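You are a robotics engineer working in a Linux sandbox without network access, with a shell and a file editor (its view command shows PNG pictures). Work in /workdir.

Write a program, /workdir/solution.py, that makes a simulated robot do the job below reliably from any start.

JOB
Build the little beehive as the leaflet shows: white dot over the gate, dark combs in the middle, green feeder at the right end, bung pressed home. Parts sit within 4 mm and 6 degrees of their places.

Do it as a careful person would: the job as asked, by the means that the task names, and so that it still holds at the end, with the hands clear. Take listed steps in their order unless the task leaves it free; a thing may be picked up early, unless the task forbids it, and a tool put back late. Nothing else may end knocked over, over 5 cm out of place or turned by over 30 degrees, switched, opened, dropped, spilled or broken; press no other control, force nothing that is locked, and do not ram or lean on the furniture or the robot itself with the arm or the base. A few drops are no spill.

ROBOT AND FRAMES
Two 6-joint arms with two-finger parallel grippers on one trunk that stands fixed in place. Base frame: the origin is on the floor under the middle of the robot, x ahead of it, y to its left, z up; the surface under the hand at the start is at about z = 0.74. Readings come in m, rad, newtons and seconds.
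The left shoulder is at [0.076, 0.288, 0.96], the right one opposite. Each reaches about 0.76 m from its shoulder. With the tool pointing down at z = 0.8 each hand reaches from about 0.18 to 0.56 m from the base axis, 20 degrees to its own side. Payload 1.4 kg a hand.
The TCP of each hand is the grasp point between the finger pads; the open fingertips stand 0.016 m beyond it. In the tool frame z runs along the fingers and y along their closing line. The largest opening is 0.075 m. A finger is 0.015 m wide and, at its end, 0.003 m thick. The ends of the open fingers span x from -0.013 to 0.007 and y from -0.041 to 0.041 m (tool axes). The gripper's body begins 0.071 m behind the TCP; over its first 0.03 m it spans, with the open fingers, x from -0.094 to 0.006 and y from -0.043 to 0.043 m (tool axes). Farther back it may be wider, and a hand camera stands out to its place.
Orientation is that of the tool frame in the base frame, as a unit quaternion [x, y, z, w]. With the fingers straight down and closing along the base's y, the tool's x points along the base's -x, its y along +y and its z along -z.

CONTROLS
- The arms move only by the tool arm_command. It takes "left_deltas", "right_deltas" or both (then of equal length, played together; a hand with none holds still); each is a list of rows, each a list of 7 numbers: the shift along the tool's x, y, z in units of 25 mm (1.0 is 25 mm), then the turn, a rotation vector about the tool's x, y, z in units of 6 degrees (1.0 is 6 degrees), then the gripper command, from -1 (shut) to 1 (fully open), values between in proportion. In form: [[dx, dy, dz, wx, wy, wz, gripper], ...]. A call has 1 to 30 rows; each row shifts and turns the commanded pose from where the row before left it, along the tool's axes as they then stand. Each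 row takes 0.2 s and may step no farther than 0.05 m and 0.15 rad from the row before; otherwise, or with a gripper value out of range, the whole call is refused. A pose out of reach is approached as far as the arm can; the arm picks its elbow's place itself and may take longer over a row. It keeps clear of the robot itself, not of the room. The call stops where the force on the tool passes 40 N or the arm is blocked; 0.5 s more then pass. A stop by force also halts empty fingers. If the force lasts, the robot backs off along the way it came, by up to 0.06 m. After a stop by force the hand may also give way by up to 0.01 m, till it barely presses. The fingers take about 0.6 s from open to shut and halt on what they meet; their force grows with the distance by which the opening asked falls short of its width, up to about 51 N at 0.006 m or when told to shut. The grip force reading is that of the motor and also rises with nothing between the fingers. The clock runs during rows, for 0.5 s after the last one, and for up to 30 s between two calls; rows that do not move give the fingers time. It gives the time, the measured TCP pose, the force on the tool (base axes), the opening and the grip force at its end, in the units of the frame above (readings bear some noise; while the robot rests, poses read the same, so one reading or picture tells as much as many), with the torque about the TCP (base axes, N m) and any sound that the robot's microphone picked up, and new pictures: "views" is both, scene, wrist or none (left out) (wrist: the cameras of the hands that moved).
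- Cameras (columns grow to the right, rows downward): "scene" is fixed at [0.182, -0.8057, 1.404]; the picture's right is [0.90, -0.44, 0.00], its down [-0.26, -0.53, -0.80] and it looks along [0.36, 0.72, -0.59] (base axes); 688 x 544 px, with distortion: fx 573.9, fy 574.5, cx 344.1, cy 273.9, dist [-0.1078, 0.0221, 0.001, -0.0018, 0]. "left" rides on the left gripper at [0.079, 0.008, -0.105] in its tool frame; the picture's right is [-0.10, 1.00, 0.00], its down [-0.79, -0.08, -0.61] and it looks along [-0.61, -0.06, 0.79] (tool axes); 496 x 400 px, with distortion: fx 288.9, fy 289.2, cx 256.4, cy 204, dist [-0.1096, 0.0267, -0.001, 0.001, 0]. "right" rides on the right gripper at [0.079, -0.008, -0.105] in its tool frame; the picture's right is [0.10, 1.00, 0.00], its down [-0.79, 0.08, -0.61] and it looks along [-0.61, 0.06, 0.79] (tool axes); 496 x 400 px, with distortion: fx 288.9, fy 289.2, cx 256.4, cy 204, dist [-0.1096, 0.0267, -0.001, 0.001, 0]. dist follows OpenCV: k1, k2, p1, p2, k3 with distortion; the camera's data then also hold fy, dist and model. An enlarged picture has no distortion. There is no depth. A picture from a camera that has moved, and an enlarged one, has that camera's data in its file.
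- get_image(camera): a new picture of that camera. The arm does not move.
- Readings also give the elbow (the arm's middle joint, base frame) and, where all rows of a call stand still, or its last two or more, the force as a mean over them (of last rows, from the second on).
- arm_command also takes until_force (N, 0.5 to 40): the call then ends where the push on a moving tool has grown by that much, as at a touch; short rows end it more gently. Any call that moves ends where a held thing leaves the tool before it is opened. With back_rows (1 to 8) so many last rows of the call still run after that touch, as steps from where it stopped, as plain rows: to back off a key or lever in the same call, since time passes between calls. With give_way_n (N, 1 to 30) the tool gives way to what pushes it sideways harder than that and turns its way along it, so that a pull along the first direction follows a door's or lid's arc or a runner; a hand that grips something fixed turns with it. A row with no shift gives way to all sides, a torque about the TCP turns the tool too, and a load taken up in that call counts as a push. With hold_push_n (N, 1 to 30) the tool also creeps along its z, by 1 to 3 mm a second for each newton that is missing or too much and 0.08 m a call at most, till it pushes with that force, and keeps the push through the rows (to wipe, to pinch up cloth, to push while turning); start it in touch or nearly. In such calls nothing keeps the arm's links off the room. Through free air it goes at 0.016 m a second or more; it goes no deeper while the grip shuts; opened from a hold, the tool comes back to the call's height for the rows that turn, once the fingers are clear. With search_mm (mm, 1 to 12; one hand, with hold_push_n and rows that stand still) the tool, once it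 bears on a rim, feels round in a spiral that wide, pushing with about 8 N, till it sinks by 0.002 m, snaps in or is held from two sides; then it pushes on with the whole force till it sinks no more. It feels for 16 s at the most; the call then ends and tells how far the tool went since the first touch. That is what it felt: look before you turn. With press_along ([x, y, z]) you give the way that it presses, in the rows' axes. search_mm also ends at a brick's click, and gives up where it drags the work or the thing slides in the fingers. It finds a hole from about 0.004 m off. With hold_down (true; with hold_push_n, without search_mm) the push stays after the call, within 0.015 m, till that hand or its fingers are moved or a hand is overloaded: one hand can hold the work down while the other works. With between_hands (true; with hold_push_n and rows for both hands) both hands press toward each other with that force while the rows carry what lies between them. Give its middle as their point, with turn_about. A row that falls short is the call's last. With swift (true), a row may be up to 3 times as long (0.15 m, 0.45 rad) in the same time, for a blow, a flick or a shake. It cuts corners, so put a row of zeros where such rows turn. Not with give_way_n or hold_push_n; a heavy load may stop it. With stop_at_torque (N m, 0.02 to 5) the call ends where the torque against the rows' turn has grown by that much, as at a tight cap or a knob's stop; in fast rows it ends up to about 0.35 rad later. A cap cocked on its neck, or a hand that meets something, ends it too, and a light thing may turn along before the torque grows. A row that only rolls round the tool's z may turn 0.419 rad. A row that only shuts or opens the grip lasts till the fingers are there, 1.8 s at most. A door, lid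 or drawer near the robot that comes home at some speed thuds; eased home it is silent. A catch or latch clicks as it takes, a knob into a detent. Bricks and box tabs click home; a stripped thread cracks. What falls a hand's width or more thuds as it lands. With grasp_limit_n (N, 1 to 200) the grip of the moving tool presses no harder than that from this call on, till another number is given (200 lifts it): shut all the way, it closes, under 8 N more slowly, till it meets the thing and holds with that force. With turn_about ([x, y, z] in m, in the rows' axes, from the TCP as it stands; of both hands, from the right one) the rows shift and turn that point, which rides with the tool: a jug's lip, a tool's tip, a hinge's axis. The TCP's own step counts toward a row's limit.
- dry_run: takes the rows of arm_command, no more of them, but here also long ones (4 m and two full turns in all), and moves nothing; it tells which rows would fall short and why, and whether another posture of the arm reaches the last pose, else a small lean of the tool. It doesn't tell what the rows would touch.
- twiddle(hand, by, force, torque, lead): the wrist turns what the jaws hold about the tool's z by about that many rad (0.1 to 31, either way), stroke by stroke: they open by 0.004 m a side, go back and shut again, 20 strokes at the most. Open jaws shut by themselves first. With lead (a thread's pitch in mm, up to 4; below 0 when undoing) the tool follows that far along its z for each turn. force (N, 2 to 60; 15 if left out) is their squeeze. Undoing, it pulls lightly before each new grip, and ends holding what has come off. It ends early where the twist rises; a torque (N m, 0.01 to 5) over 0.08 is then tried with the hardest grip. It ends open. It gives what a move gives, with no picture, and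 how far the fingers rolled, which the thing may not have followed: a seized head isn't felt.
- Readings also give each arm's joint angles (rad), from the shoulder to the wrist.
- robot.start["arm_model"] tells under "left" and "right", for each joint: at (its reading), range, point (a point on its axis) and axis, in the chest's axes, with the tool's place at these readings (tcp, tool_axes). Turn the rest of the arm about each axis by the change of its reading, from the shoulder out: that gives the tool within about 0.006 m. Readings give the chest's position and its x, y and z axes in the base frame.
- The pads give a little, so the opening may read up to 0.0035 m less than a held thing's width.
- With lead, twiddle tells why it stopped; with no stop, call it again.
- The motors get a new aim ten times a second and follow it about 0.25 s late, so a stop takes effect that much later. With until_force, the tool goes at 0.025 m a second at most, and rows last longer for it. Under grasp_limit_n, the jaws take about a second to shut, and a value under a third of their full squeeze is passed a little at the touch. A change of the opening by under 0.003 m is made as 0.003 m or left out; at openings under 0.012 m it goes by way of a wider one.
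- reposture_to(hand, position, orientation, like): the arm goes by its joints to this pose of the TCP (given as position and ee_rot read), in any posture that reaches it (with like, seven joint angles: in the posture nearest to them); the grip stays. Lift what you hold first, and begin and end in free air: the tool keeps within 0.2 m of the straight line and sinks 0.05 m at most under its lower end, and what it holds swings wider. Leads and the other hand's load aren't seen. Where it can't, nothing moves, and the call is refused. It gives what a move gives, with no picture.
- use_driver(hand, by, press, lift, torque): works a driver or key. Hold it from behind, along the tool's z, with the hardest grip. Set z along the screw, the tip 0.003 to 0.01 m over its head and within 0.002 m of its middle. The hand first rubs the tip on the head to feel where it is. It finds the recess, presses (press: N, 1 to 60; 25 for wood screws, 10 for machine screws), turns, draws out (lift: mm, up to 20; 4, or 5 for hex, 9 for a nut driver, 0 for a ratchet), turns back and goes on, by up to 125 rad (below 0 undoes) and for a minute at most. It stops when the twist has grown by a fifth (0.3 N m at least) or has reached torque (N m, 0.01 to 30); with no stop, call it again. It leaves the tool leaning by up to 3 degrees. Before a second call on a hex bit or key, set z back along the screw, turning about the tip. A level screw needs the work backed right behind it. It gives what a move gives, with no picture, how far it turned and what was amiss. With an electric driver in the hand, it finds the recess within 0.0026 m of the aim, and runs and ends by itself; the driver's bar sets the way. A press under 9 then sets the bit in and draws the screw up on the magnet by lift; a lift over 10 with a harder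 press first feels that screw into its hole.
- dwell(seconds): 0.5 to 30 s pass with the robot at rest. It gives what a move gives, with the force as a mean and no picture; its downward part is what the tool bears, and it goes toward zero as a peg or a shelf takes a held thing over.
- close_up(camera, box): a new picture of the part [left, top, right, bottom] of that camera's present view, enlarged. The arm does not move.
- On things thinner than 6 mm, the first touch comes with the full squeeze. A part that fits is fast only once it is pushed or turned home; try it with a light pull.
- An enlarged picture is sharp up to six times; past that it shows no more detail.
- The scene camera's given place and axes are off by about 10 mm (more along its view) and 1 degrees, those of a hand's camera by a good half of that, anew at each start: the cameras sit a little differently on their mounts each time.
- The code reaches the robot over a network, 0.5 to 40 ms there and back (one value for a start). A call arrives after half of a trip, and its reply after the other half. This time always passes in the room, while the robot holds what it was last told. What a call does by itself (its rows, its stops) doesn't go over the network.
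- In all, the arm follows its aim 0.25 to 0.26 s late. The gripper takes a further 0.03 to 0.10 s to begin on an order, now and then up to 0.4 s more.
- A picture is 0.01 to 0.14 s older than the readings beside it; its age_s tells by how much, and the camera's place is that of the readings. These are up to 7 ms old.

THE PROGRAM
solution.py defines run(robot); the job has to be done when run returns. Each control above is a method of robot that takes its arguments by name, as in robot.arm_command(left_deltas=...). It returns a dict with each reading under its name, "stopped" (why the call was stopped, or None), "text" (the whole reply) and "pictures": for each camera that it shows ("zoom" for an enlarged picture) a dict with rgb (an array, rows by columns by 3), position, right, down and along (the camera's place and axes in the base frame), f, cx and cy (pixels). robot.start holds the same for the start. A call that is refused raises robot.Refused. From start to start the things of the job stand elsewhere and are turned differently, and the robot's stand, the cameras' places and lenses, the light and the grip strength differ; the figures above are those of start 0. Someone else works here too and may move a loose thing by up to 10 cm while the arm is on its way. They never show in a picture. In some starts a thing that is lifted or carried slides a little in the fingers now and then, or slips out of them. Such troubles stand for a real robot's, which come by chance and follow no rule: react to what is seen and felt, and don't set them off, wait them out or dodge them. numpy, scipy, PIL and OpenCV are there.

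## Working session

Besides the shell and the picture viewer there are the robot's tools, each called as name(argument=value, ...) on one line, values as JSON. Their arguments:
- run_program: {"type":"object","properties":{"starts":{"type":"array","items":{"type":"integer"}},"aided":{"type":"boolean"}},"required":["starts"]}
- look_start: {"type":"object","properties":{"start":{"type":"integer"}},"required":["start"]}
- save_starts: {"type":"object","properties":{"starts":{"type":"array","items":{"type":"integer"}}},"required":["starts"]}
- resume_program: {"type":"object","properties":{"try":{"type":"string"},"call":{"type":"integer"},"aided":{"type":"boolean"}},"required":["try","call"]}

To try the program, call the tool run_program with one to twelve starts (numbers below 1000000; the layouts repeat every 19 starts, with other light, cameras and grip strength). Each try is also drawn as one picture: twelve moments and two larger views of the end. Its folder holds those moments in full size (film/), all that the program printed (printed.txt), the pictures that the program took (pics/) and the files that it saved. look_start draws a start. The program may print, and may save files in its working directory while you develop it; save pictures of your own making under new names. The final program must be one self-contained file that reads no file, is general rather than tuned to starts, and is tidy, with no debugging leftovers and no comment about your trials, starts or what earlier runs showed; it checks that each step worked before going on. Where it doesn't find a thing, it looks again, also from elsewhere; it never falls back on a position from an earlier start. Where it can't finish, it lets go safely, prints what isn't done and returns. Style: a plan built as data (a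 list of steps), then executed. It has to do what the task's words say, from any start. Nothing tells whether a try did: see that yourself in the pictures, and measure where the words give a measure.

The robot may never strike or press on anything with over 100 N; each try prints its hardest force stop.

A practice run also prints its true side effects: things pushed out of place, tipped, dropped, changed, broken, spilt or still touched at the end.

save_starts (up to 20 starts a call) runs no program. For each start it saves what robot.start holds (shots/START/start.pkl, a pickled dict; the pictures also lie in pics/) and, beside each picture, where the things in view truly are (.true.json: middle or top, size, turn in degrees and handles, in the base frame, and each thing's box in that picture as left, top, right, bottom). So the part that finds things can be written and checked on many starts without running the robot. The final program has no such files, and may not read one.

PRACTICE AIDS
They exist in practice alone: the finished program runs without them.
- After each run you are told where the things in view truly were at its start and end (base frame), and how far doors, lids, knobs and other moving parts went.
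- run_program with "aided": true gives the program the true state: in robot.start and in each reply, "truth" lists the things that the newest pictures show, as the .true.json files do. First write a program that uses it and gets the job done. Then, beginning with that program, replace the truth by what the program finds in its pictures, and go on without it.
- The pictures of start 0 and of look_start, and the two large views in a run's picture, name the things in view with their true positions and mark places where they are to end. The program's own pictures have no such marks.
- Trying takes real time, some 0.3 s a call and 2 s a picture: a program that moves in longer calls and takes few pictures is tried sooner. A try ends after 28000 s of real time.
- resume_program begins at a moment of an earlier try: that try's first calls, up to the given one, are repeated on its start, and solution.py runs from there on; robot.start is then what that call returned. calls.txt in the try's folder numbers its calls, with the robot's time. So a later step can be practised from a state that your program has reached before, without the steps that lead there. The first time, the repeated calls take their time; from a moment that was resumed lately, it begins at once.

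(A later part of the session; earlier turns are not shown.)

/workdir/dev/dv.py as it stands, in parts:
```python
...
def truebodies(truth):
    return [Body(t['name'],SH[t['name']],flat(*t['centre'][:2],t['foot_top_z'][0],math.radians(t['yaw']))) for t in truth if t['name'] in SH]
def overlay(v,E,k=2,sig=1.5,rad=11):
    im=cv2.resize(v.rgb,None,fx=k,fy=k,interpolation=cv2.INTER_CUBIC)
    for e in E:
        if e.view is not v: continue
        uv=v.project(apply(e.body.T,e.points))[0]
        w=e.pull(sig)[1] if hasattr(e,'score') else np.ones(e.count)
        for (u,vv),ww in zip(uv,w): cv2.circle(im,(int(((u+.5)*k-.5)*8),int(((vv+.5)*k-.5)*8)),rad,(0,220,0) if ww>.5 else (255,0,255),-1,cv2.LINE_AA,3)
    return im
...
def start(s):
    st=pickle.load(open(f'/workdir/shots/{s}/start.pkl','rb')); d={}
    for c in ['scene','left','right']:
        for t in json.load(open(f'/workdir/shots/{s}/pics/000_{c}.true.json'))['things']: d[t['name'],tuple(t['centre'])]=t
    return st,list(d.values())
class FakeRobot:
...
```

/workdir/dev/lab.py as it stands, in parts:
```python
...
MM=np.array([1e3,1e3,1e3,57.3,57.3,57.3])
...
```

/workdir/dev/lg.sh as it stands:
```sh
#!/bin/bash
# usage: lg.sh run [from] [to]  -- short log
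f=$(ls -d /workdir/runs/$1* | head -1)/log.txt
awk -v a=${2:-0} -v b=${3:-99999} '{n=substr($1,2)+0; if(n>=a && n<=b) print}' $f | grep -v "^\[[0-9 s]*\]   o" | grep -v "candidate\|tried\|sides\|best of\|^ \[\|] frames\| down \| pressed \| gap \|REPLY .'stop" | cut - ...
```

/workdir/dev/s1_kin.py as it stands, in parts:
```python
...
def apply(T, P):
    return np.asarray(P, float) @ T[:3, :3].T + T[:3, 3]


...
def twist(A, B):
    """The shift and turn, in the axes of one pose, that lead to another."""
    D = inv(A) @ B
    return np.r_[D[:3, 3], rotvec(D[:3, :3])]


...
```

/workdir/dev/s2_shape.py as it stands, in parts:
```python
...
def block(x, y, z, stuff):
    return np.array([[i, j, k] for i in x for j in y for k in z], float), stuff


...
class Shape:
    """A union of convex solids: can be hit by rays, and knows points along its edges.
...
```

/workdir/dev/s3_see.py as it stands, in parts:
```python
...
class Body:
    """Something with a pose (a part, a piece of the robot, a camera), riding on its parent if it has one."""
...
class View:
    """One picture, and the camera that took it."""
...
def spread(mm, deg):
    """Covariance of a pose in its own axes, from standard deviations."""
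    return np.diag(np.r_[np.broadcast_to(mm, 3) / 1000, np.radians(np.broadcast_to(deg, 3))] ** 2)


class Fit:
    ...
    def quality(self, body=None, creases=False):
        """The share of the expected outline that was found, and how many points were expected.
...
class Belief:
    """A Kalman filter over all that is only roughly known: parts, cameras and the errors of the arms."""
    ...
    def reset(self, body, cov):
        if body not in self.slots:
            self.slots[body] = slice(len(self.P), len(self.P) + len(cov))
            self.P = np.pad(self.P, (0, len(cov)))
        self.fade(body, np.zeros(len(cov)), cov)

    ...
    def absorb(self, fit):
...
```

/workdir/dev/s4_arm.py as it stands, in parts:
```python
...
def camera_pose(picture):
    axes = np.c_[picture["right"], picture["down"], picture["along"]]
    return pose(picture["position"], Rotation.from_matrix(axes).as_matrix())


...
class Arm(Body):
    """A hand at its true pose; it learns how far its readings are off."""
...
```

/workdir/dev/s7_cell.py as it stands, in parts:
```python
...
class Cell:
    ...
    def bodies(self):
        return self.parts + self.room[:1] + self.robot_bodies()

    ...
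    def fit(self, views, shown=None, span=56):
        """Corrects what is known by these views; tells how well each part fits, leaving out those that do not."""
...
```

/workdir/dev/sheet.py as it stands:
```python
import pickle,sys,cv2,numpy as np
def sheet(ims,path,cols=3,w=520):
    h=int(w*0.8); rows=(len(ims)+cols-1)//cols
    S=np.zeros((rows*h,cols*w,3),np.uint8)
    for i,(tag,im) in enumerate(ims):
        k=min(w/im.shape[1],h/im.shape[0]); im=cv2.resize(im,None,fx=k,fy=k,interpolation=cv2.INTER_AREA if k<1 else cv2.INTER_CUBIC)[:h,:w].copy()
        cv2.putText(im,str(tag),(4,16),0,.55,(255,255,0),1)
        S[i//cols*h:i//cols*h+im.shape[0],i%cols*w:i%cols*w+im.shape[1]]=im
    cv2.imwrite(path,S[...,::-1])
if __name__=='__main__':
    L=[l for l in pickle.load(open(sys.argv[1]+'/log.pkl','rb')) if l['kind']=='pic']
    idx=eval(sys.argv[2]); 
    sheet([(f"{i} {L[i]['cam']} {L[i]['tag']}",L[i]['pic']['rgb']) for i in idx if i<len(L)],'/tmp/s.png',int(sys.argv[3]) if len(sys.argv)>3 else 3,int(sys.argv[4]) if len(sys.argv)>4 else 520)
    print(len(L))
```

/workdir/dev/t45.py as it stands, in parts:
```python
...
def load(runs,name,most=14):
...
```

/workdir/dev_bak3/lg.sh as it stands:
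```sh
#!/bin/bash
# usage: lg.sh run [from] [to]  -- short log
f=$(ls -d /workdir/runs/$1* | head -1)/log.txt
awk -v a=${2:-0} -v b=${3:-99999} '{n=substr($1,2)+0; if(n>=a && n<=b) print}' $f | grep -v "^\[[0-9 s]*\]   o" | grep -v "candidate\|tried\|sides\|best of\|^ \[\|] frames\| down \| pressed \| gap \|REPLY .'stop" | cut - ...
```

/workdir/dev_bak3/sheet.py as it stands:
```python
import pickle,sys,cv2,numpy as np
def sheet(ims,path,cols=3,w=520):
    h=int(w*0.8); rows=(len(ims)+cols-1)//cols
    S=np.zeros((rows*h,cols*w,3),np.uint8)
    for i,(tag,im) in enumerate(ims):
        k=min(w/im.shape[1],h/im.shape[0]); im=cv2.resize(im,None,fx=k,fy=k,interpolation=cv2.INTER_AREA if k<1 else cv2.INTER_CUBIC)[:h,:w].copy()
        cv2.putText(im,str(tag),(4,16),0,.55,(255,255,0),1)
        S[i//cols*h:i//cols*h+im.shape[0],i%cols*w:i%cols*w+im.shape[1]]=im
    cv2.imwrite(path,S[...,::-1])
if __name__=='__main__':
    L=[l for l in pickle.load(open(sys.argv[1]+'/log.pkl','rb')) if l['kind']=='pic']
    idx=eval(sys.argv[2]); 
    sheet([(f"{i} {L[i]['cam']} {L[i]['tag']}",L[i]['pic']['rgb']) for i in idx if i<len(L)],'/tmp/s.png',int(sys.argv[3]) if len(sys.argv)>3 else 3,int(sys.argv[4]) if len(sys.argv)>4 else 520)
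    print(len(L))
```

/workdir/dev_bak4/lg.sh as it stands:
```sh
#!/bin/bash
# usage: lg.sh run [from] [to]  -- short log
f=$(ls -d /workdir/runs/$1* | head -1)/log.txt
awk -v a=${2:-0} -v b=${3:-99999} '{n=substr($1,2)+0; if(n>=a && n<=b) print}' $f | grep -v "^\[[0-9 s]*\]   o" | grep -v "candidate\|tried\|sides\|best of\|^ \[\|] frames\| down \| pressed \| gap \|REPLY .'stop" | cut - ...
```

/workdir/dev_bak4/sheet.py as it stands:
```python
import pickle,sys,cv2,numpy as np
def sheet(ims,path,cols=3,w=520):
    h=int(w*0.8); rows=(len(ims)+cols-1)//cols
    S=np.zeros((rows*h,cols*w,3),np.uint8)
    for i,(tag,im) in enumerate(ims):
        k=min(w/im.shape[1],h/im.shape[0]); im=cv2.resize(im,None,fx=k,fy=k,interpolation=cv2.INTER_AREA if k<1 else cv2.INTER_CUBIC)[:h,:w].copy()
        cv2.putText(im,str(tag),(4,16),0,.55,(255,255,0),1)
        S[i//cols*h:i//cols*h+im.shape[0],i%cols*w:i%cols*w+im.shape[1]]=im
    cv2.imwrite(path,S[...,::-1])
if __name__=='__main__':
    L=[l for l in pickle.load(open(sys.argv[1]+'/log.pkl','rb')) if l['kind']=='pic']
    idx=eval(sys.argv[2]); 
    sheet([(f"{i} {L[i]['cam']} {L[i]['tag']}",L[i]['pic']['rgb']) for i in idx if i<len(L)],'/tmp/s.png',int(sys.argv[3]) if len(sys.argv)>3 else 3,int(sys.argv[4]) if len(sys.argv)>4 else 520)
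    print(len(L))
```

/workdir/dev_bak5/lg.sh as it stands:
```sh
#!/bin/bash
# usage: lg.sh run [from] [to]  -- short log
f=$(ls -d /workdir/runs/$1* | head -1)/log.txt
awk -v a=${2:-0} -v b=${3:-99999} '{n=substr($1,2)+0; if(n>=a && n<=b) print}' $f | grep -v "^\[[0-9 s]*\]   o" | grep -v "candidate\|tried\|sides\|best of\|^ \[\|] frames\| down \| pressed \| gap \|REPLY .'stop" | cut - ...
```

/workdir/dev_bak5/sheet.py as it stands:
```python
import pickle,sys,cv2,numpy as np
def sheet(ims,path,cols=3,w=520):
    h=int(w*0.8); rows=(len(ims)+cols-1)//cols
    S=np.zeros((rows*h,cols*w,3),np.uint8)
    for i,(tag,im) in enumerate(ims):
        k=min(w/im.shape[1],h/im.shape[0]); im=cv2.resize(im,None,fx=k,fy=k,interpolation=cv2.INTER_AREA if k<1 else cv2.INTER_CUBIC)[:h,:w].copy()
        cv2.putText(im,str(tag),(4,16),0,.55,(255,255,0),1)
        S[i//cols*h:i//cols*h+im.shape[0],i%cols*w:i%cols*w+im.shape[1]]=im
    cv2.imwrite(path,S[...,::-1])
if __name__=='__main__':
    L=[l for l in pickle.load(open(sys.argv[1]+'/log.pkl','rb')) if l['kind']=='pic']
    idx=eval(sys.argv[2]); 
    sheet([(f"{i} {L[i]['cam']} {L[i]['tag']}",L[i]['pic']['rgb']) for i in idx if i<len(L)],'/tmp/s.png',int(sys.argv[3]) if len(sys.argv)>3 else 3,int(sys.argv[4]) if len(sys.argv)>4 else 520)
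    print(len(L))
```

```bash
cd /workdir/dev; python3 - <<'E'
import pickle,numpy as np,glob,json
np.set_printoptions(precision=3,suppress=True)
for s in range(19):
    st=pickle.load(open(f'/workdir/shots/{s}/start.pkl','rb'))
    p=st['pictures']['scene']; print(s,p['position'],np.round(p['along'],2),p['f'])
for d in sorted(glob.glob('/workdir/runs/02[0-3]*')):
    try:
        j=json.load(open(d+'/pics/000_scene.json')); print(d[-11:],int(d.split('start')[1].split('_')[0])%19,j['position'],j['f'])
    except Exception as e: print(d,e)
E
cp ../runs/023_start62/pics/006_scene.png /tmp/s.png
```

```text
0 [ 0.182 -0.806  1.404] [ 0.36  0.72 -0.6 ] 573.9
1 [ 0.063 -0.781  1.422] [ 0.46  0.62 -0.63] 623.7
2 [ 0.006 -0.904  1.714] [ 0.37  0.65 -0.67] 660.1
3 [ 0.039 -1.068  2.197] [ 0.32  0.58 -0.75] 660.1
4 [ 0.387 -0.619  1.686] [ 0.17  0.58 -0.8 ] 531.5
5 [ 0.131 -0.754  1.591] [ 0.43  0.57 -0.7 ] 585.2
6 [-0.003 -0.624  1.421] [ 0.5   0.61 -0.61] 512.4
7 [ 0.164 -0.448  1.69 ] [ 0.31  0.51 -0.81] 563.9
8 [ 0.157 -0.689  2.029] [ 0.28  0.42 -0.86] 625.9
9 [-0.011  0.787  1.606] [ 0.38 -0.57 -0.73] 595.3
10 [ 0.121 -0.406  1.728] [ 0.32  0.4  -0.86] 494.0
11 [-0.199 -1.234  1.932] [ 0.42  0.65 -0.63] 660.1
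12 [ 0.272 -0.569  1.796] [ 0.27  0.43 -0.86] 509.9
13 [ 0.087 -0.664  1.697] [ 0.4   0.48 -0.78] 492.0
14 [ 0.003 -0.939  1.672] [ 0.4   0.65 -0.64] 660.1
15 [ 0.234 -0.6    1.633] [ 0.27  0.56 -0.78] 498.4
16 [ 0.284 -0.627  1.69 ] [ 0.31  0.56 -0.77] 543.1
17 [ 0.466 -0.718  1.628] [ 0.08  0.64 -0.77] 526.7
18 [ 0.361 -0.713  1.608] [ 0.18  0.64 -0.75] 511.6
020_start44 6 [-0.1185, -1.1347, 2.0169] 660.1
020_start46 8 [0.3162, 0.7329, 1.5907] 486.0
020_start51 13 [0.0056, -0.9079, 1.942] 649.2
020_start55 17 [0.443, -0.8595, 1.4312] 565.9
021_start57 0 [0.0812, -0.8238, 1.8863] 660.1
021_start59 2 [-0.2957, -1.6548, 2.1244] 660.1
021_start60 3 [0.4071, -0.5654, 1.7383] 546.4
021_start73 16 [0.2253, -0.4786, 1.7821] 519.8
022_start57 0 [0.0812, -0.8238, 1.8863] 660.1
023_start62 5 [-0.7031, 1.0025, 1.8246] 660.1
023_start64 7 [0.044, -0.5848, 1.9965] 615.1
023_start65 8 [0.3046, -0.7003, 1.6099] 556.4
023_start66 9 [0.077, 0.1708, 1.9049] 527.7
023_start67 10 [0.1383, 0.8438, 1.6139] 447.0
023_start92 16 [0.1958, -0.4445, 1.7915] 511.4
```

View /workdir/runs/023_start62/pics/006_scene.png

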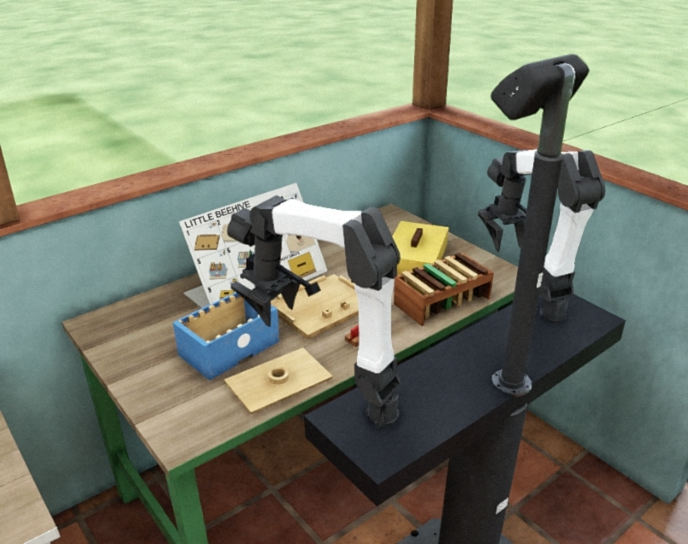

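```bash
cd /workdir/dev; export OMP_NUM_THREADS=1 OPENBLAS_NUM_THREADS=1; cat > t50.py <<'E'
from lab import *
import glob,json
for d in sorted(glob.glob('/workdir/runs/0[12]*')):
    try:
        sn=pickle.load(open(d+'/snaps.pkl','rb')); j=json.load(open(d+'/pics/000_scene.json'))
    except Exception as e: continue
    G=camera_pose(j); S=[s for s in sn if s[2]=='scene']
    if len(S)<5: continue
    T=S[-1][1]
    c=np.array([.6,.05,.76]); dist=np.linalg.norm(c-G[:3,3])
    print(d[-12:],f'{dist:.2f}',twist(G,T)*MM, 'at table', (apply(G@inv(T),c)-c)@G[:3,:3]*1e3)
E
python3 t50.py; cat dv.py | head -40
```

```text
/012_start10 1.17 [ 0.7  1.4 -4.  -0.   0.5  0.4] at table [-12.4  -2.5   4.8]
/012_start11 1.91 [-2.9 -6.8 -6.4 -1.1 -0.3  0.7] at table [ 10.8 -30.5   5.4]
/016_start39 1.51 [ 5.6 -5.7 -1.4  1.   0.3 -0. ] at table [-12.8  32.4   1.1]
/016_start42 1.17 [-0.5 -4.9 -6.4 -0.5 -0.4  0.2] at table [ 9.5 -5.2  6.1]
/020_start44 1.87 [12.4 -5.3  6.6 -1.7  0.6 -0.2] at table [-30.8 -50.7  -7.8]
/020_start46 1.11 [ -8.4 -10.  -13.2  -0.9  -0.2   0.4] at table [11.5 -7.8 13.7]
/020_start51 1.63 [ 12.6 -15.  -11.6   0.7  -0.3   0.2] at table [-3.4 36.4 12.9]
/020_start55 1.14 [ 8.2 -4.7 -0.1 -0.3  1.1  0.5] at table [-29.7  -0.6  -0.7]
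/021_start57 1.52 [ -0.   -0.1 -16.8  -0.1  -0.2   0.3] at table [ 5.9 -2.1 16.5]
/021_start59 2.36 [ -3.2 -10.8 -19.3   0.9   0.6  -0.1] at table [-23.4  50.1  19.4]
/021_start60 1.17 [  0.8  -5.  -13.2   0.6  -0.3   1.3] at table [ 5.9 18.1 13.3]
/021_start73 1.21 [ -2.  -12.4  -6.9   0.1  -0.2  -0.3] at table [ 5.2 13.3  7. ]
/023_start62 1.93 [-24.2 -21.9  -6.5   1.5   0.6  -0.9] at table [ 1.9 73.   4.4]
/023_start64 1.50 [ -3.1  -4.5 -11.7  -0.5   0.    0.6] at table [ 1.9 -9.  11.7]
/023_start65 1.17 [ -3.  -19.8 -19.4   0.1   0.7   0.9] at table [-11.9  23.5  18.5]
/023_start66 1.26 [-2.3 -5.9 -0.8  0.2 -1.  -0.5] at table [26.6 10.4  0.5]
/023_start67 1.25 [  0.6 -13.3  -3.8  -0.1  -0.5  -0.4] at table [11.4 11.7  3.6]
/023_start92 1.21 [-4.5 -3.5 -4.5 -0.6  0.1  0. ] at table [ 2.1 -8.8  4.2]
# offline helpers
from s4_arm import *
import pickle, json, sys, time
from sheet import sheet
np.set_printoptions(precision=2,suppress=True,linewidth=170)
SH={'hive floor':floor_shape(),'hive box':box_shape(),'crown board':crown_shape(),'hive roof':roof_shape(),'cork bung':bung_shape(),'entrance gate':gate_shape(),'gate block':holder_shape(),'frame rack':rack_shape(),
 'foundation frame':frame_shape(PINE,1),'comb frame':frame_shape(DARK,9),'frame feeder':feeder_shape()}
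def truebodies(truth):
    return [Body(t['name'],SH[t['name']],flat(*t['centre'][:2],t['foot_top_z'][0],math.radians(t['yaw']))) for t in truth if t['name'] in SH]
def overlay(v,E,k=2,sig=1.5,rad=11):
    im=cv2.resize(v.rgb,None,fx=k,fy=k,interpolation=cv2.INTER_CUBIC)
    for e in E:
        if e.view is not v: continue
        uv=v.project(apply(e.body.T,e.points))[0]
        w=e.pull(sig)[1] if hasattr(e,'score') else np.ones(e.count)
        for (u,vv),ww in zip(uv,w): cv2.circle(im,(int(((u+.5)*k-.5)*8),int(((vv+.5)*k-.5)*8)),rad,(0,220,0) if ww>.5 else (255,0,255),-1,cv2.LINE_AA,3)
    return im
def wire(v,bodies,k=2,im=None,col=(255,0,255),allb=None):
    if im is None: im=cv2.resize(v.rgb,None,fx=k,fy=k,interpolation=cv2.INTER_CUBIC)
    for b in bodies:
        uv,z=v.project(apply(b.T,b.shape.verts))
        for i,j in b.shape.edges[:,:2]:
            if min(z[i],z[j])>.02: cv2.line(im,tuple((((uv[i]+.5)*k-.5)*8).astype(int)),tuple((((uv[j]+.5)*k-.5)*8).astype(int)),col,1,cv2.LINE_AA,3)
    return im
def load(run): return [l for l in pickle.load(open(f'/workdir/runs/{run}/log.pkl','rb')) if l['kind']=='pic']
def start(s):
    st=pickle.load(open(f'/workdir/shots/{s}/start.pkl','rb')); d={}
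    for c in ['scene','left','right']:
        for t in json.load(open(f'/workdir/shots/{s}/pics/000_{c}.true.json'))['things']: d[t['name'],tuple(t['centre'])]=t
    return st,list(d.values())
class FakeRobot:
    def __init__(s,st): s.start=st
def calibrated(s):
    st,T=start(s); B=Belief(); cam=Body('scene',None,camera_pose(st['pictures']['scene'])); B.reset(cam,spread((10,10,18),1.2))
    arms=[Arm(h,FakeRobot(st),B,None) for h in SIDE]; v=View(st['pictures']['scene'],cam); parts=truebodies(T)
    table=Body('table',Shape([block((250,1100),(-700,800),(700,740),TABLE)],.05),np.eye(4))
    rob=[b for a in arms for b in [a]+a.fingers+a.limbs]
    F=B.fit([v],parts,parts+[table]+rob); B.absorb(F)
    return st,v,parts,arms,F
```

```bash
cd /workdir/dev; ./lg.sh 023_start62 29 400 | cut -c1-140 | head -150
```

```text
[29 86s 141] FOUND  cro 12,1 box 11,0[9] flo 6,0[33] roo 2,1 rac 4,0 com 3,1 fou 4,1 fou 4,0 fee 4,1 com 5,0 fou 5,0 gat 8,0 gat 7,0 bun 6,6
[29 86s 204] ROUTE floor (609,53,740,-88) l25[-34 -68]>(572,27,740,-75) 0.3
[36 139s 247] at grasp [-0.3 -0.7 -0.   0.  -0.2 -0.1]
[50 158s 274] ROUTE gate (418,56,746,97) l35[0 0]>(509,11,757,105) 0.5
[54 168s 284] at grasp [-1.3  0.1 -0.1  0.1  0.3  0.3]
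[65 184s 308] aimed [0.8] [-2.3 -2.8  8.4 -0.4  0.9 -0.1] | err [-0.1 -0.5 -1.1] t0
[66 185s 309] dipped [ 0.5  0.7 -5.4  0.6 -0.2 -0.1] | err [ 0.1 -1.3 -1. ] t1
[73 194s 319] left [-0.1 -0.1 -1.6  0.4  0.1 -0.2] | err [ 0.5 -1.6 -1.6] t0
[73 194s 319] ROUTE box (600,370,740,-83) l35[-111    0]>(590,34,758,-76) 3.6
[77 207s 330] MISHAP the box is not where it was
[82 219s 343] ROUTE box (623,442,740,-84) l54[-111    0]>(590,34,758,-75) 4.3
[91 241s 358] at grasp [ 1.2  0.3  0.2 -0.1  0.   0.1]
[105 268s 395] aimed [0.7] [ 0.5  2.2  7.4 -0.1 -0.5  0.3] | err [ 3.4  0.1 -5. ] t1
[106 269s 397] dipped [ -3.   -2.3 -10.4  -1.4   0.7   0.3] | err [ 3.8 -0.8 -5.8] t2
[113 278s 409] left [ 1.  -0.1 -2.6  0.  -0.6  0. ] | err [ 1.1  0.7 -3. ] t0
[113 278s 409] ROUTE comb (398,-359,749,84) r54[ 0 14]>(585,49,769,105) 1.9
[119 299s 429] at grasp [-0.1 -0.2  1.1  0.  -0.1 -0. ]
[132 324s 468] aimed [0.7] [ 0.7 -2.1  6.8  0.1 -0.4 -0.5] | err [-0.3  2.3 -3.4] t2
[133 326s 471] dipped [-0.5  0.1 -7.9  1.3  0.2 -0.5] | err [ 0.7  2.1 -4.2] t1
[137 332s 479] aimed [0.7] [ 0.4 -0.6  7.  -0.1 -0.3  0.1] | err [ 0.7  0.2 -3.8] t3
[140 334s 484] aimed [0.6] [-0.5 -1.   7.6 -0.6 -0.4 -0.1] | err [ 1.3  0.  -4.2] t3
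[141 336s 486] dipped [-0.7  0.2 -2.3  0.2 -0.  -0.1] | err [ 1.3  0.4 -5.1] t2
[142 337s 487] dipped [-0.6 -0.9 -2.4 -0.1 -0.1 -0.1] | err [ 0.9  0.8 -5.1] t3
[147 343s 497] aimed [0.4] [-0.2 -1.   6.7 -0.1 -0.4 -0.1] | err [ 1.  -0.3 -5. ] t3
[148 345s 499] dipped [-0.8  0.4 -3.3  0.8 -0.  -0.1] | err [ 0.2 -0.9 -6. ] t2
[149 346s 501] dipped [-1.1  0.3 -3.7  0.8  0.  -0.1] | err [ 0.5 -0.8 -6.5] t2
[153 350s 509] aimed [1.] [-1.  -1.1  7.4  0.2 -0.3 -0. ] | err [ 1.7  0.  -4.4] t2
[154 352s 511] dipped [-1.5  0.6 -4.   1.2  0.2  0. ] | err [ 1.   0.1 -5.7] t1
[155 354s 513] dipped [-1.5  0.6 -4.4  1.3  0.2  0. ] | err [ 1.   0.2 -6.2] t1
[166 370s 533] aimed [2.1] [ 0.6 -2.3  9.4  0.  -0.3  0. ] | err [ 1.4  0.1 -5.4] t3
[176 385s 550] aimed [1.1] [ 0.3 -1.1  8.1  0.5 -0.1 -0.1] | err [ 0.2  0.  -4.7] t2
[177 386s 552] dipped [-1.4  0.4 -4.4  1.5  0.4 -0.2] | err [ 1.8  0.1 -6.2] t1
[178 388s 554] dipped [-0.6  0.  -5.   1.5  0.3 -0.1] | err [ 1.   0.4 -6.7] t1
[182 392s 562] aimed [0.9] [ 1.3 -0.2  4.5  0.6  0.2  0.1] | err [-0.   0.8 -5.2] t2
[183 393s 564] dipped [ 1.   1.2 -4.2  1.4  0.6  0.1] | err [-0.2  0.1 -6. ] t2
[184 395s 565] dipped [ 1.2  1.4 -4.7  1.4  0.6  0.1] | err [ 0.6 -0.3 -6.5] t2
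[188 399s 572] aimed [0.7] [-0.2 -1.3  7.5  0.2 -0.6  0. ] | err [ 1.6  0.3 -5.2] t3
[189 401s 574] dipped [-0.4  0.3 -3.4  1.1 -0.3  0. ] | err [ 0.3 -0.5 -6.2] t2
[190 402s 576] dipped [-0.3  0.3 -3.8  1.1 -0.2  0. ] | err [ 1.2 -0.7 -6.6] t2
[190 402s 576] MISHAP the comb does not go in
[193 409s 586] ROUTE comb (582,48,909,105) >(586,49,768,105) 1.0
[200 418s 601] aimed [0.7] [ 1.8 -2.2  8.1 -0.3 -0.3  0.1] | err [-0.5  1.7 -4.2] t2
[201 419s 604] dipped [ 1.2  0.  -2.2  0.6  0.1  0.1] | err [-0.9  1.4 -4.5] t2
[202 420s 605] dipped [  0.4   2.1 -14.6   1.7   0.6   0.1] | err [-0.3  1.2 -4.8] t1
[208 429s 620] aimed [0.7] [ 1.3 -0.6  5.4  0.3  0.2  0.1] | err [-0.8  0.2 -4.3] t3
[209 431s 623] dipped [ 1.6  0.9 -3.5  1.   0.5  0.2] | err [-0.6 -0.9 -5.2] t2
[210 432s 625] dipped [ 2.2  0.5 -4.4  1.   0.5  0.2] | err [-1.2 -0.3 -6.2] t1
[215 438s 634] aimed [0.6] [ 0.9 -0.9  7.1  0.1  0.4 -0.1] | err [-0.5 -0.3 -4.7] t3
[216 440s 637] dipped [-0.4  0.2 -3.8  1.   0.8 -0.2] | err [ 0.3 -0.8 -5.5] t2
[217 441s 638] dipped [ 0.4  0.1 -4.   0.9  0.7 -0.1] | err [-0.5 -0.6 -5.8] t2
[221 445s 645] aimed [0.9] [ 1.7 -0.3  5.6  0.  -0.3  0.2] | err [ 0.1  0.1 -5.1] t3
[222 447s 648] dipped [ 1.9  1.1 -3.7  0.8  0.   0.2] | err [-0.6 -0.6 -5.5] t2
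[223 448s 649] dipped [ 2.4 -0.1 -8.1  0.7 -0.   0.2] | err [-0.5 -1.5 -5.8] t2
[230 457s 659] left [ 0.8 -1.2  6.6 -0.5  0.4  0.2] | err [ 0.9 -0.9 -3.7] t3
[230 457s 659] ROUTE comb (587,50,775,105) l62[0 0]>(586,49,768,105) 1.7
[239 488s 681] at grasp [ 1.6 -1.4  1.2 -0.1 -0.3 -0.1]
[251 502s 701] aimed [0.4] [-0.8 -0.8  7.5 -0.3  0.1 -0. ] | err [ 1.9  2.6 -4.8] t2
[252 504s 703] dipped [ 1.7  1.  -7.3  0.7 -1.1  0.1] | err [ 1.8  2.3 -4.7] t2
[257 512s 713] aimed [0.9] [-2.7 -1.1  9.8 -1.   0.7  0.2] | err [-0.8  3.9 -2. ] t2
[262 518s 720] aimed [0.5] [-1.2 -0.8  7.6 -0.   0.6 -0.2] | err [-1.   3.6 -1.3] t2
[263 520s 722] dipped [-0.1  0.  -2.2  0.7 -0.1 -0.2] | err [-1.   3.7 -2. ] t1
[264 521s 723] dipped [-0.2 -0.1 -2.5  0.7 -0.1 -0.1] | err [-1.   3.9 -2.3] t1
[271 530s 734] aimed [0.7] [ 0.  -0.8  7.4  0.2  0.2 -0. ] | err [-1.6  3.3 -2.5] t1
[272 532s 736] dipped [ 1.3  0.2 -3.1  0.9 -0.6  0.1] | err [-1.8  3.1 -2.9] t1
[273 534s 738] dipped [ 1.3 -0.  -3.6  0.9 -0.6  0.1] | err [-1.8  3.4 -3.4] t1
[277 538s 744] aimed [0.6] [-1.8 -0.5  7.1  0.2  0.5 -0.1] | err [-1.   2.7 -1.8] t2
[278 540s 746] dipped [-0.2  0.  -2.8  0.9 -0.3 -0. ] | err [-1.5  3.1 -2.7] t1
[279 541s 747] dipped [  0.2   0.  -12.7   1.4  -0.7  -0. ] | err [-0.8  3.2 -2.6] t1
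[286 550s 758] left [ 0.4 -0.4 -0.4 -0.1  0.9  0.1] | err [-1.4  1.7  0.1] t0
[286 550s 758] ROUTE comb (416,-195,748,84) r54[ 0 14]>(593,11,766,104) 1.6
[293 574s 779] at grasp [ 0.1  0.2  0.  -0.3  0.1 -0.1]
[306 598s 814] aimed [0.5] [ 1.3 -1.1  7.9 -0.3 -0.4 -0. ] | err [ 0.   4.7 -2.3] t2
[307 600s 816] dipped [ 1.2  1.1 -4.5  0.9 -0.  -0. ] | err [-0.8  4.7 -2.6] t1
[308 601s 818] dipped [  1.    1.2 -11.6   1.3   0.2   0.1] | err [ 0.2  4.6 -2.7] t1
[319 619s 843] aimed [1.1] [ 0.7 -1.3  7.3  0.6  0.5  0.1] | err [-1.1  4.9 -1.4] t1
[320 621s 845] dipped [ 0.5 -1.4 -1.7  1.   0.7  0.1] | err [-0.8  4.6 -2.3] t1
[321 622s 846] dipped [ 0.9 -2.2 -3.2  0.9  0.7  0.1] | err [-1.1  5.5 -2.8] t1
[332 639s 870] aimed [2.3] [0.8 0.3 5.8 0.8 0.  0.1] | err [-0.8 -2.3 -3.9] t2
[342 653s 889] aimed [1.2] [ 0.  -0.3  6.   0.8  0.1 -0.1] | err [ 0.9 -1.9 -3.6] t2
[343 655s 891] dipped [ 0.3 -0.8 -6.1  1.3  0.2 -0.1] | err [ 0.4 -2.7 -4.8] t2
[350 664s 904] left [-0.  -0.1 -1.3 -0.2  1.5  0.2] | err [-1.7  0.6 -0.5] t0
[350 664s 904] ROUTE foundation (404,-320,749,85) r62[ 0 14]>(572,115,767,105) 2.8
[356 680s 919] at grasp [-0.5  0.5  0.2  0.1  0.4  0.1]
[370 708s 959] aimed [0.8] [ 1.9 -2.4  9.  -0.6 -0.4 -0. ] | err [-3.8 -0.1 -0.6] t1
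[371 710s 961] dipped [ 0.4  0.3 -7.3  0.7  0.4 -0.1] | err [-4.6 -0.4 -1.8] t0
[375 716s 968] aimed [0.8] [ 0.6 -0.7  8.7  0.1 -0.3  0. ] | err [-2.3  0.3 -0.4] t1
[376 717s 969] dipped [ 0.3  0.2 -1.7  0.7  0.1  0.1] | err [-1.4 -0.1 -1.8] t0
[377 718s 971] dipped [ 1.3 -1.4 -4.4  0.4 -0.1  0.1] | err [-2.  -0.4 -2.5] t0
[380 720s 974] aimed [0.9] [ 0.6 -0.9  7.4  0.4 -0.1 -0.4] | err [-1.4 -0.8 -1.6] t1
[381 723s 977] dipped [ 0.9 -0.8 -3.8  0.9  0.1 -0.3] | err [-1.3 -0.4 -1.8] t0
[382 724s 978] dipped [ 1.9 -1.  -4.6  0.7  0.  -0.4] | err [-2.6 -1.  -2.7] t0
[386 728s 984] aimed [0.7] [ 1.3 -1.4  9.1 -0.4 -0.1 -0.1] | err [-1.6 -0.5 -1. ] t2
[387 730s 985] dipped [ 0.7 -0.  -5.1  0.5  0.4 -0.1] | err [-1.3 -1.3 -2.2] t1
[394 739s 996] left [ 0.2 -0.1 -1.   0.1  0.4 -0. ] | err [-0.9 -0.4 -0.5] t0
[394 739s 996] ROUTE foundation (409,-279,749,85) r62[0 0]>(580,82,767,105) 1.9
```

```bash
cd /workdir/dev; awk '{n=substr($1,2)+0; if(n>=95 && n<=150) print}' ../runs/023_start62/log.txt | grep "  o[0-9]" | cut -c1-230; cat sr.py
```

```text
[95 245s 364]   o66 box:0.7/186/0.4 left[-1.9 -1.7 -1.   0.2 -0.4 -0.4] box[ 1.4  2.  -0.   0.5 -0.5 -0.7] 
[99 257s 382]   o68 fou:0.3/10/0.4 box:0.3/183/0.1 BAD box
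[99 257s 382]   o70 fou:0.3/10/0.4 
[99 257s 384]   o72 fou:0.3/10/0.4 box:0.7/180/0.6 
[104 265s 393]   o74 box:0.7/179/0.6 
[113 278s 409]   o76  left[ 1.3  3.3  2.7  0.3 -0.1  0.6] box[-0.  -0.7 -8.8 -0.6  0.1  0.2] 
[118 295s 426]   o78 roo:0.5/91/0.3 rac:0.6/247/0.3 fee:0.6/72/0.3 com:0.6/67/0.4 fou:0.3/38/0.4 BAD foundation
[118 295s 426]   o80 roo:0.5/91/0.3 rac:0.6/247/0.3 fee:0.6/72/0.3 com:0.6/67/0.4 
[123 304s 438]   o82 roo:0.5/126/0.4 rac:0.5/107/0.4 com:0.9/249/0.8 comb[-2.4 -6.4 -1.2  1.2  1.4 -1.8] 
[127 317s 457]   o84 com:0.7/108/0.4 righ[ 3.1  0.9  3.6  0.5  0.3 -0.6] 
[127 317s 458]   o86 com:0.8/125/0.7 
[131 322s 466]   o88 com:0.8/135/0.7 
[136 329s 476]   o90 com:0.8/95/0.8 comb[-0.7  2.3 -1.   0.5  0.2 -0.4] 
[139 332s 481]   o92 com:0.7/90/0.6 
[145 339s 493]   o94 com:0.7/85/0.6 
# sheet of overlays, brightened: run "[n,..]" cols w [raw]
import sys,cv2,glob,numpy as np
sys.path.insert(0,'/workdir/dev')
from sheet import sheet
run=sys.argv[1]; idx=eval(sys.argv[2]); cols=int(sys.argv[3]); w=int(sys.argv[4]); k='r' if len(sys.argv)>5 else 'o'
run=glob.glob(f'/workdir/runs/{run}*')[0]
g=lambda im:(255*(im/255.)**0.55).astype('uint8')
sheet([(i,g(cv2.imread(f'{run}/{k}{i:03d}.jpg'))[...,::-1]) for i in idx if glob.glob(f'{run}/o{i:03d}.jpg')],'/tmp/s.png',cols,w)
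```

```bash
cd /workdir/dev; python3 sr.py 023_start62 "[74,75,88,89]" 2 800
```

```text
(no output)
```

View /tmp/s.png

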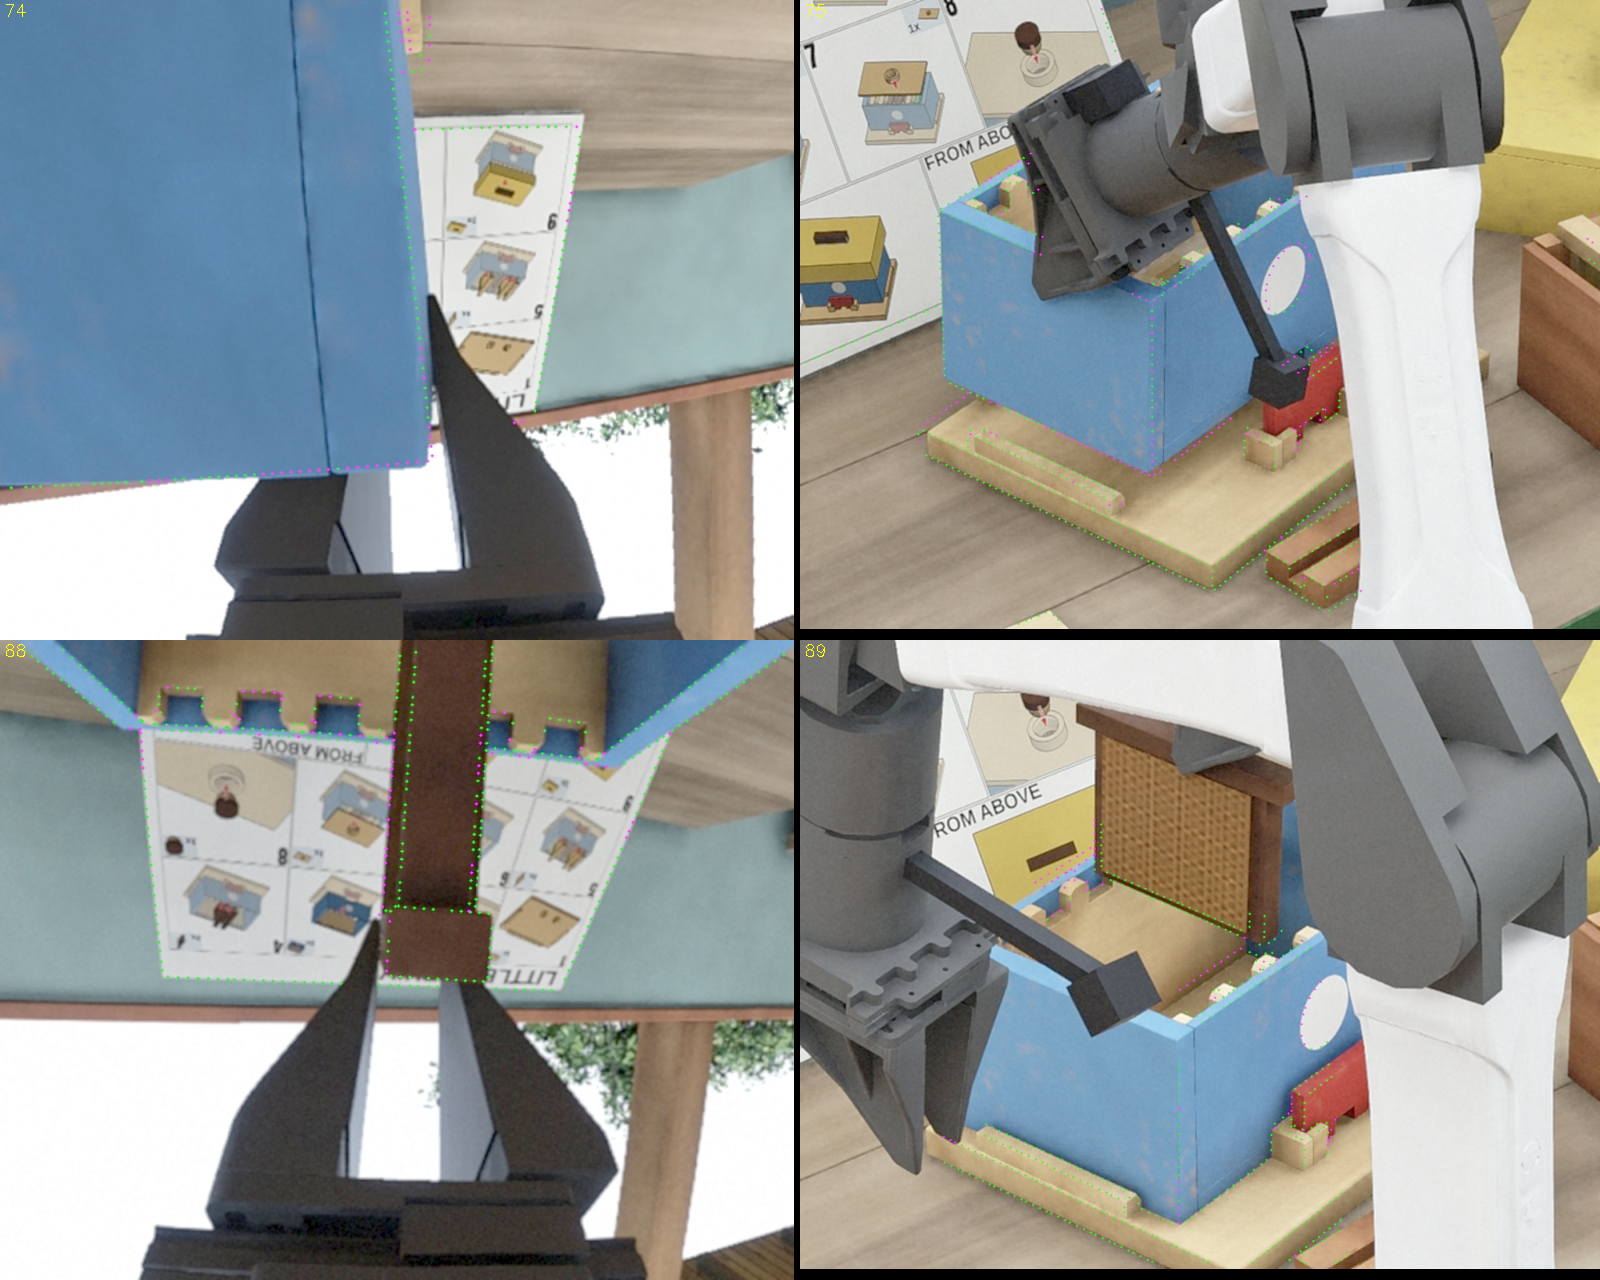

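```bash
cd /workdir/dev; export OMP_NUM_THREADS=1 OPENBLAS_NUM_THREADS=1; cat > t51.py <<'E'
from lab import *
from dv import truebodies, FakeRobot
import glob,json,sys
for d in sorted(glob.glob('/workdir/runs/02[013]*')):
    try:
        st,log=pickle.load(open(d+'/log.pkl','rb')); sn=pickle.load(open(d+'/snaps.pkl','rb')); pic=st['pictures']['scene']
    except Exception as e: continue
    G=camera_pose(pic); S=[s for s in sn if s[2]=='scene']
    if len(S)<5 or 'truth' not in st: continue
    parts=truebodies(st['truth'])
    B=Belief(); cam=Body('scene',None,S[-1][1].copy()); v=View(pic,cam)
    arms=[Arm(h,FakeRobot(st),B,None) for h in SIDE]; rob=[b for a in arms for b in a.bodies()]
    table=Body('table',Shape([block((250,1100),(-700,800),(700,740),TABLE)],.05),np.eye(4))
    for k in range(3):
        B=Belief(); B.reset(cam,spread(30,1.5)); F=B.fit([v],parts,parts+[table]+rob,56 if k==0 else 10); B.absorb(F)
    c=np.array([.6,.05,.76])
    print(d[-12:],f'{np.linalg.norm(c-G[:3,3]):.2f} q {F.quality()[0]:.2f} true',twist(G,cam.T)*MM,'sd',np.sqrt(np.diag(B.P))*MM,'| belief err',twist(cam.T,S[-1][1])*MM)
    if '62' in d: cv2.imwrite('/tmp/s.png',overlay(v,F.edges,3)[400:1300,450:1600,::-1])
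E
python3 t51.py
```

```text
/020_start44 1.87 q 0.77 true [ 1.8 -1.1 12.  -1.6  0.8 -0.2] sd [2.9 2.3 2.2 0.1 0.1 0.1] | belief err [10.6 -4.1 -5.4 -0.1 -0.2 -0. ]
/020_start46 1.11 q 0.84 true [ -1.3  -6.9 -13.   -0.9  -0.3   0.2] sd [1.5 1.2 0.6 0.1 0.1 0.1] | belief err [-7.1 -3.  -0.2 -0.   0.2  0.2]
/020_start51 1.63 q 0.81 true [  6.1 -14.  -10.5   0.7  -0.3   0.3] sd [2.1 1.7 1.1 0.1 0.1 0.1] | belief err [ 6.5 -1.  -1.1  0.1 -0.  -0.1]
/020_start55 1.14 q 0.82 true [11.9 -4.1  4.3 -0.2  1.   0.5] sd [0.7 0.5 0.5 0.  0.  0. ] | belief err [-3.6 -0.5 -4.5 -0.   0.1  0. ]
/021_start57 1.52 q 0.79 true [ -7.5   2.8 -17.   -0.1  -0.1  -0. ] sd [2.3 1.5 1.1 0.1 0.1 0.1] | belief err [ 7.5 -2.8  0.2 -0.  -0.1  0.4]
/021_start59 2.36 q 0.65 true [ -6.2 -15.1 -15.9   0.9   0.6  -0.1] sd [5.6 4.  4.4 0.1 0.1 0.1] | belief err [ 3.   4.2 -3.5  0.1  0.1 -0. ]
/021_start60 1.17 q 0.73 true [ -1.2  -2.2 -11.    0.7  -0.5   0.8] sd [1.4 1.1 0.5 0.1 0.1 0. ] | belief err [ 2.  -2.8 -2.1 -0.1  0.2  0.4]
/021_start73 1.21 q 0.75 true [-4.5 -7.9 -5.2  0.1 -0.2 -0.6] sd [1.7 1.6 0.8 0.1 0.1 0.1] | belief err [ 2.6 -4.5 -1.7 -0.1  0.1  0.3]
/023_start62 1.93 q 0.71 true [-11.   -2.  -21.4   2.2   0.2   0. ] sd [4.1 3.6 1.9 0.1 0.1 0.1] | belief err [-13.3 -19.3  15.6  -0.7   0.4  -0.9]
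/023_start64 1.50 q 0.77 true [-7.9  3.8 -9.2 -0.3  0.2  0.6] sd [2.8 2.3 1.5 0.1 0.1 0.1] | belief err [ 4.7 -8.3 -2.6 -0.2 -0.1 -0. ]
/023_start65 1.17 q 0.79 true [ -4.2 -21.1 -14.5   0.2   0.8   0.7] sd [1.2 0.9 0.7 0.  0.1 0. ] | belief err [ 1.3  1.3 -4.9 -0.1 -0.1  0.1]
/023_start66 1.26 q 0.84 true [-6.3 -5.3  0.2  0.2 -0.9 -0.5] sd [2.2 2.6 0.6 0.1 0.1 0. ] | belief err [ 4.  -0.6 -1.1  0.  -0.1  0. ]
/023_start67 1.25 q 0.79 true [ -1.6 -14.8  -2.   -0.2  -0.4  -0.3] sd [1.7 2.1 0.7 0.1 0.1 0.1] | belief err [ 2.1  1.6 -1.8  0.1 -0.1 -0.1]
/023_start92 1.21 q 0.75 true [-9.8  1.8 -3.  -0.4  0.4  0.1] sd [1.7 1.8 0.8 0.1 0.1 0. ] | belief err [ 5.3 -5.3 -1.4 -0.1 -0.3 -0.1]
```

save_starts(starts=[100,101,102,103,104,105,106,107,108,109,110,111,112,113,114,115,116,117,118,119])

```text
shots/100: start.pkl, pics/000_scene.true.json, pics/000_right.true.json, pics/000_left.true.json
shots/101: start.pkl, pics/000_scene.true.json, pics/000_right.true.json, pics/000_left.true.json
shots/102: start.pkl, pics/000_scene.true.json, pics/000_right.true.json, pics/000_left.true.json
shots/103: start.pkl, pics/000_scene.true.json, pics/000_right.true.json, pics/000_left.true.json
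shots/104: start.pkl, pics/000_scene.true.json, pics/000_right.true.json, pics/000_left.true.json
shots/105: start.pkl, pics/000_scene.true.json, pics/000_right.true.json, pics/000_left.true.json
shots/106: start.pkl, pics/000_scene.true.json, pics/000_right.true.json, pics/000_left.true.json
shots/107: start.pkl, pics/000_scene.true.json, pics/000_right.true.json, pics/000_left.true.json
shots/108: start.pkl, pics/000_scene.true.json, pics/000_right.true.json, pics/000_left.true.json
shots/109: start.pkl, pics/000_scene.true.json, pics/000_right.true.json, pics/000_left.true.json
shots/110: start.pkl, pics/000_scene.true.json, pics/000_right.true.json, pics/000_left.true.json
shots/111: start.pkl, pics/000_scene.true.json, pics/000_right.true.json, pics/000_left.true.json
shots/112: start.pkl, pics/000_scene.true.json, pics/000_right.true.json, pics/000_left.true.json
shots/113: start.pkl, pics/000_scene.true.json, pics/000_right.true.json, pics/000_left.true.json
shots/114: start.pkl, pics/000_scene.true.json, pics/000_right.true.json, pics/000_left.true.json
shots/115: start.pkl, pics/000_scene.true.json, pics/000_right.true.json, pics/000_left.true.json
shots/116: start.pkl, pics/000_scene.true.json, pics/000_right.true.json, pics/000_left.true.json
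shots/117: start.pkl, pics/000_scene.true.json, pics/000_right.true.json, pics/000_left.true.json
shots/118: start.pkl, pics/000_scene.true.json, pics/000_right.true.json, pics/000_left.true.json
shots/119: start.pkl, pics/000_scene.true.json, pics/000_right.true.json, pics/000_left.true.json
```

save_starts(starts=[120,121,122,123,124,125,126,127,128,129,130,131,132,133,134,135,136,137,138,139])

```text
shots/120: start.pkl, pics/000_scene.true.json, pics/000_right.true.json, pics/000_left.true.json
shots/121: start.pkl, pics/000_scene.true.json, pics/000_right.true.json, pics/000_left.true.json
shots/122: start.pkl, pics/000_scene.true.json, pics/000_right.true.json, pics/000_left.true.json
shots/123: start.pkl, pics/000_scene.true.json, pics/000_right.true.json, pics/000_left.true.json
shots/124: start.pkl, pics/000_scene.true.json, pics/000_right.true.json, pics/000_left.true.json
shots/125: start.pkl, pics/000_scene.true.json, pics/000_right.true.json, pics/000_left.true.json
shots/126: start.pkl, pics/000_scene.true.json, pics/000_right.true.json, pics/000_left.true.json
shots/127: start.pkl, pics/000_scene.true.json, pics/000_right.true.json, pics/000_left.true.json
shots/128: start.pkl, pics/000_scene.true.json, pics/000_right.true.json, pics/000_left.true.json
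shots/129: start.pkl, pics/000_scene.true.json, pics/000_right.true.json, pics/000_left.true.json
shots/130: start.pkl, pics/000_scene.true.json, pics/000_right.true.json, pics/000_left.true.json
shots/131: start.pkl, pics/000_scene.true.json, pics/000_right.true.json, pics/000_left.true.json
shots/132: start.pkl, pics/000_scene.true.json, pics/000_right.true.json, pics/000_left.true.json
shots/133: start.pkl, pics/000_scene.true.json, pics/000_right.true.json, pics/000_left.true.json
shots/134: start.pkl, pics/000_scene.true.json, pics/000_right.true.json, pics/000_left.true.json
shots/135: start.pkl, pics/000_scene.true.json, pics/000_right.true.json, pics/000_left.true.json
shots/136: start.pkl, pics/000_scene.true.json, pics/000_right.true.json, pics/000_left.true.json
shots/137: start.pkl, pics/000_scene.true.json, pics/000_right.true.json, pics/000_left.true.json
shots/138: start.pkl, pics/000_scene.true.json, pics/000_right.true.json, pics/000_left.true.json
shots/139: start.pkl, pics/000_scene.true.json, pics/000_right.true.json, pics/000_left.true.json
```

save_starts(starts=[140,141,142,143,144,145,146,147,148,149,150,151,152,153,154,155,156,157,158,159])

```text
shots/140: start.pkl, pics/000_scene.true.json, pics/000_right.true.json, pics/000_left.true.json
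shots/141: start.pkl, pics/000_scene.true.json, pics/000_right.true.json, pics/000_left.true.json
shots/142: start.pkl, pics/000_scene.true.json, pics/000_right.true.json, pics/000_left.true.json
shots/143: start.pkl, pics/000_scene.true.json, pics/000_right.true.json, pics/000_left.true.json
shots/144: start.pkl, pics/000_scene.true.json, pics/000_right.true.json, pics/000_left.true.json
shots/145: start.pkl, pics/000_scene.true.json, pics/000_right.true.json, pics/000_left.true.json
shots/146: start.pkl, pics/000_scene.true.json, pics/000_right.true.json, pics/000_left.true.json
shots/147: start.pkl, pics/000_scene.true.json, pics/000_right.true.json, pics/000_left.true.json
shots/148: start.pkl, pics/000_scene.true.json, pics/000_right.true.json, pics/000_left.true.json
shots/149: start.pkl, pics/000_scene.true.json, pics/000_right.true.json, pics/000_left.true.json
shots/150: start.pkl, pics/000_scene.true.json, pics/000_right.true.json, pics/000_left.true.json
shots/151: start.pkl, pics/000_scene.true.json, pics/000_right.true.json, pics/000_left.true.json
shots/152: start.pkl, pics/000_scene.true.json, pics/000_right.true.json, pics/000_left.true.json
shots/153: start.pkl, pics/000_scene.true.json, pics/000_right.true.json, pics/000_left.true.json
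shots/154: start.pkl, pics/000_scene.true.json, pics/000_right.true.json, pics/000_left.true.json
shots/155: start.pkl, pics/000_scene.true.json, pics/000_right.true.json, pics/000_left.true.json
shots/156: start.pkl, pics/000_scene.true.json, pics/000_right.true.json, pics/000_left.true.json
shots/157: start.pkl, pics/000_scene.true.json, pics/000_right.true.json, pics/000_left.true.json
shots/158: start.pkl, pics/000_scene.true.json, pics/000_right.true.json, pics/000_left.true.json
shots/159: start.pkl, pics/000_scene.true.json, pics/000_right.true.json, pics/000_left.true.json
```

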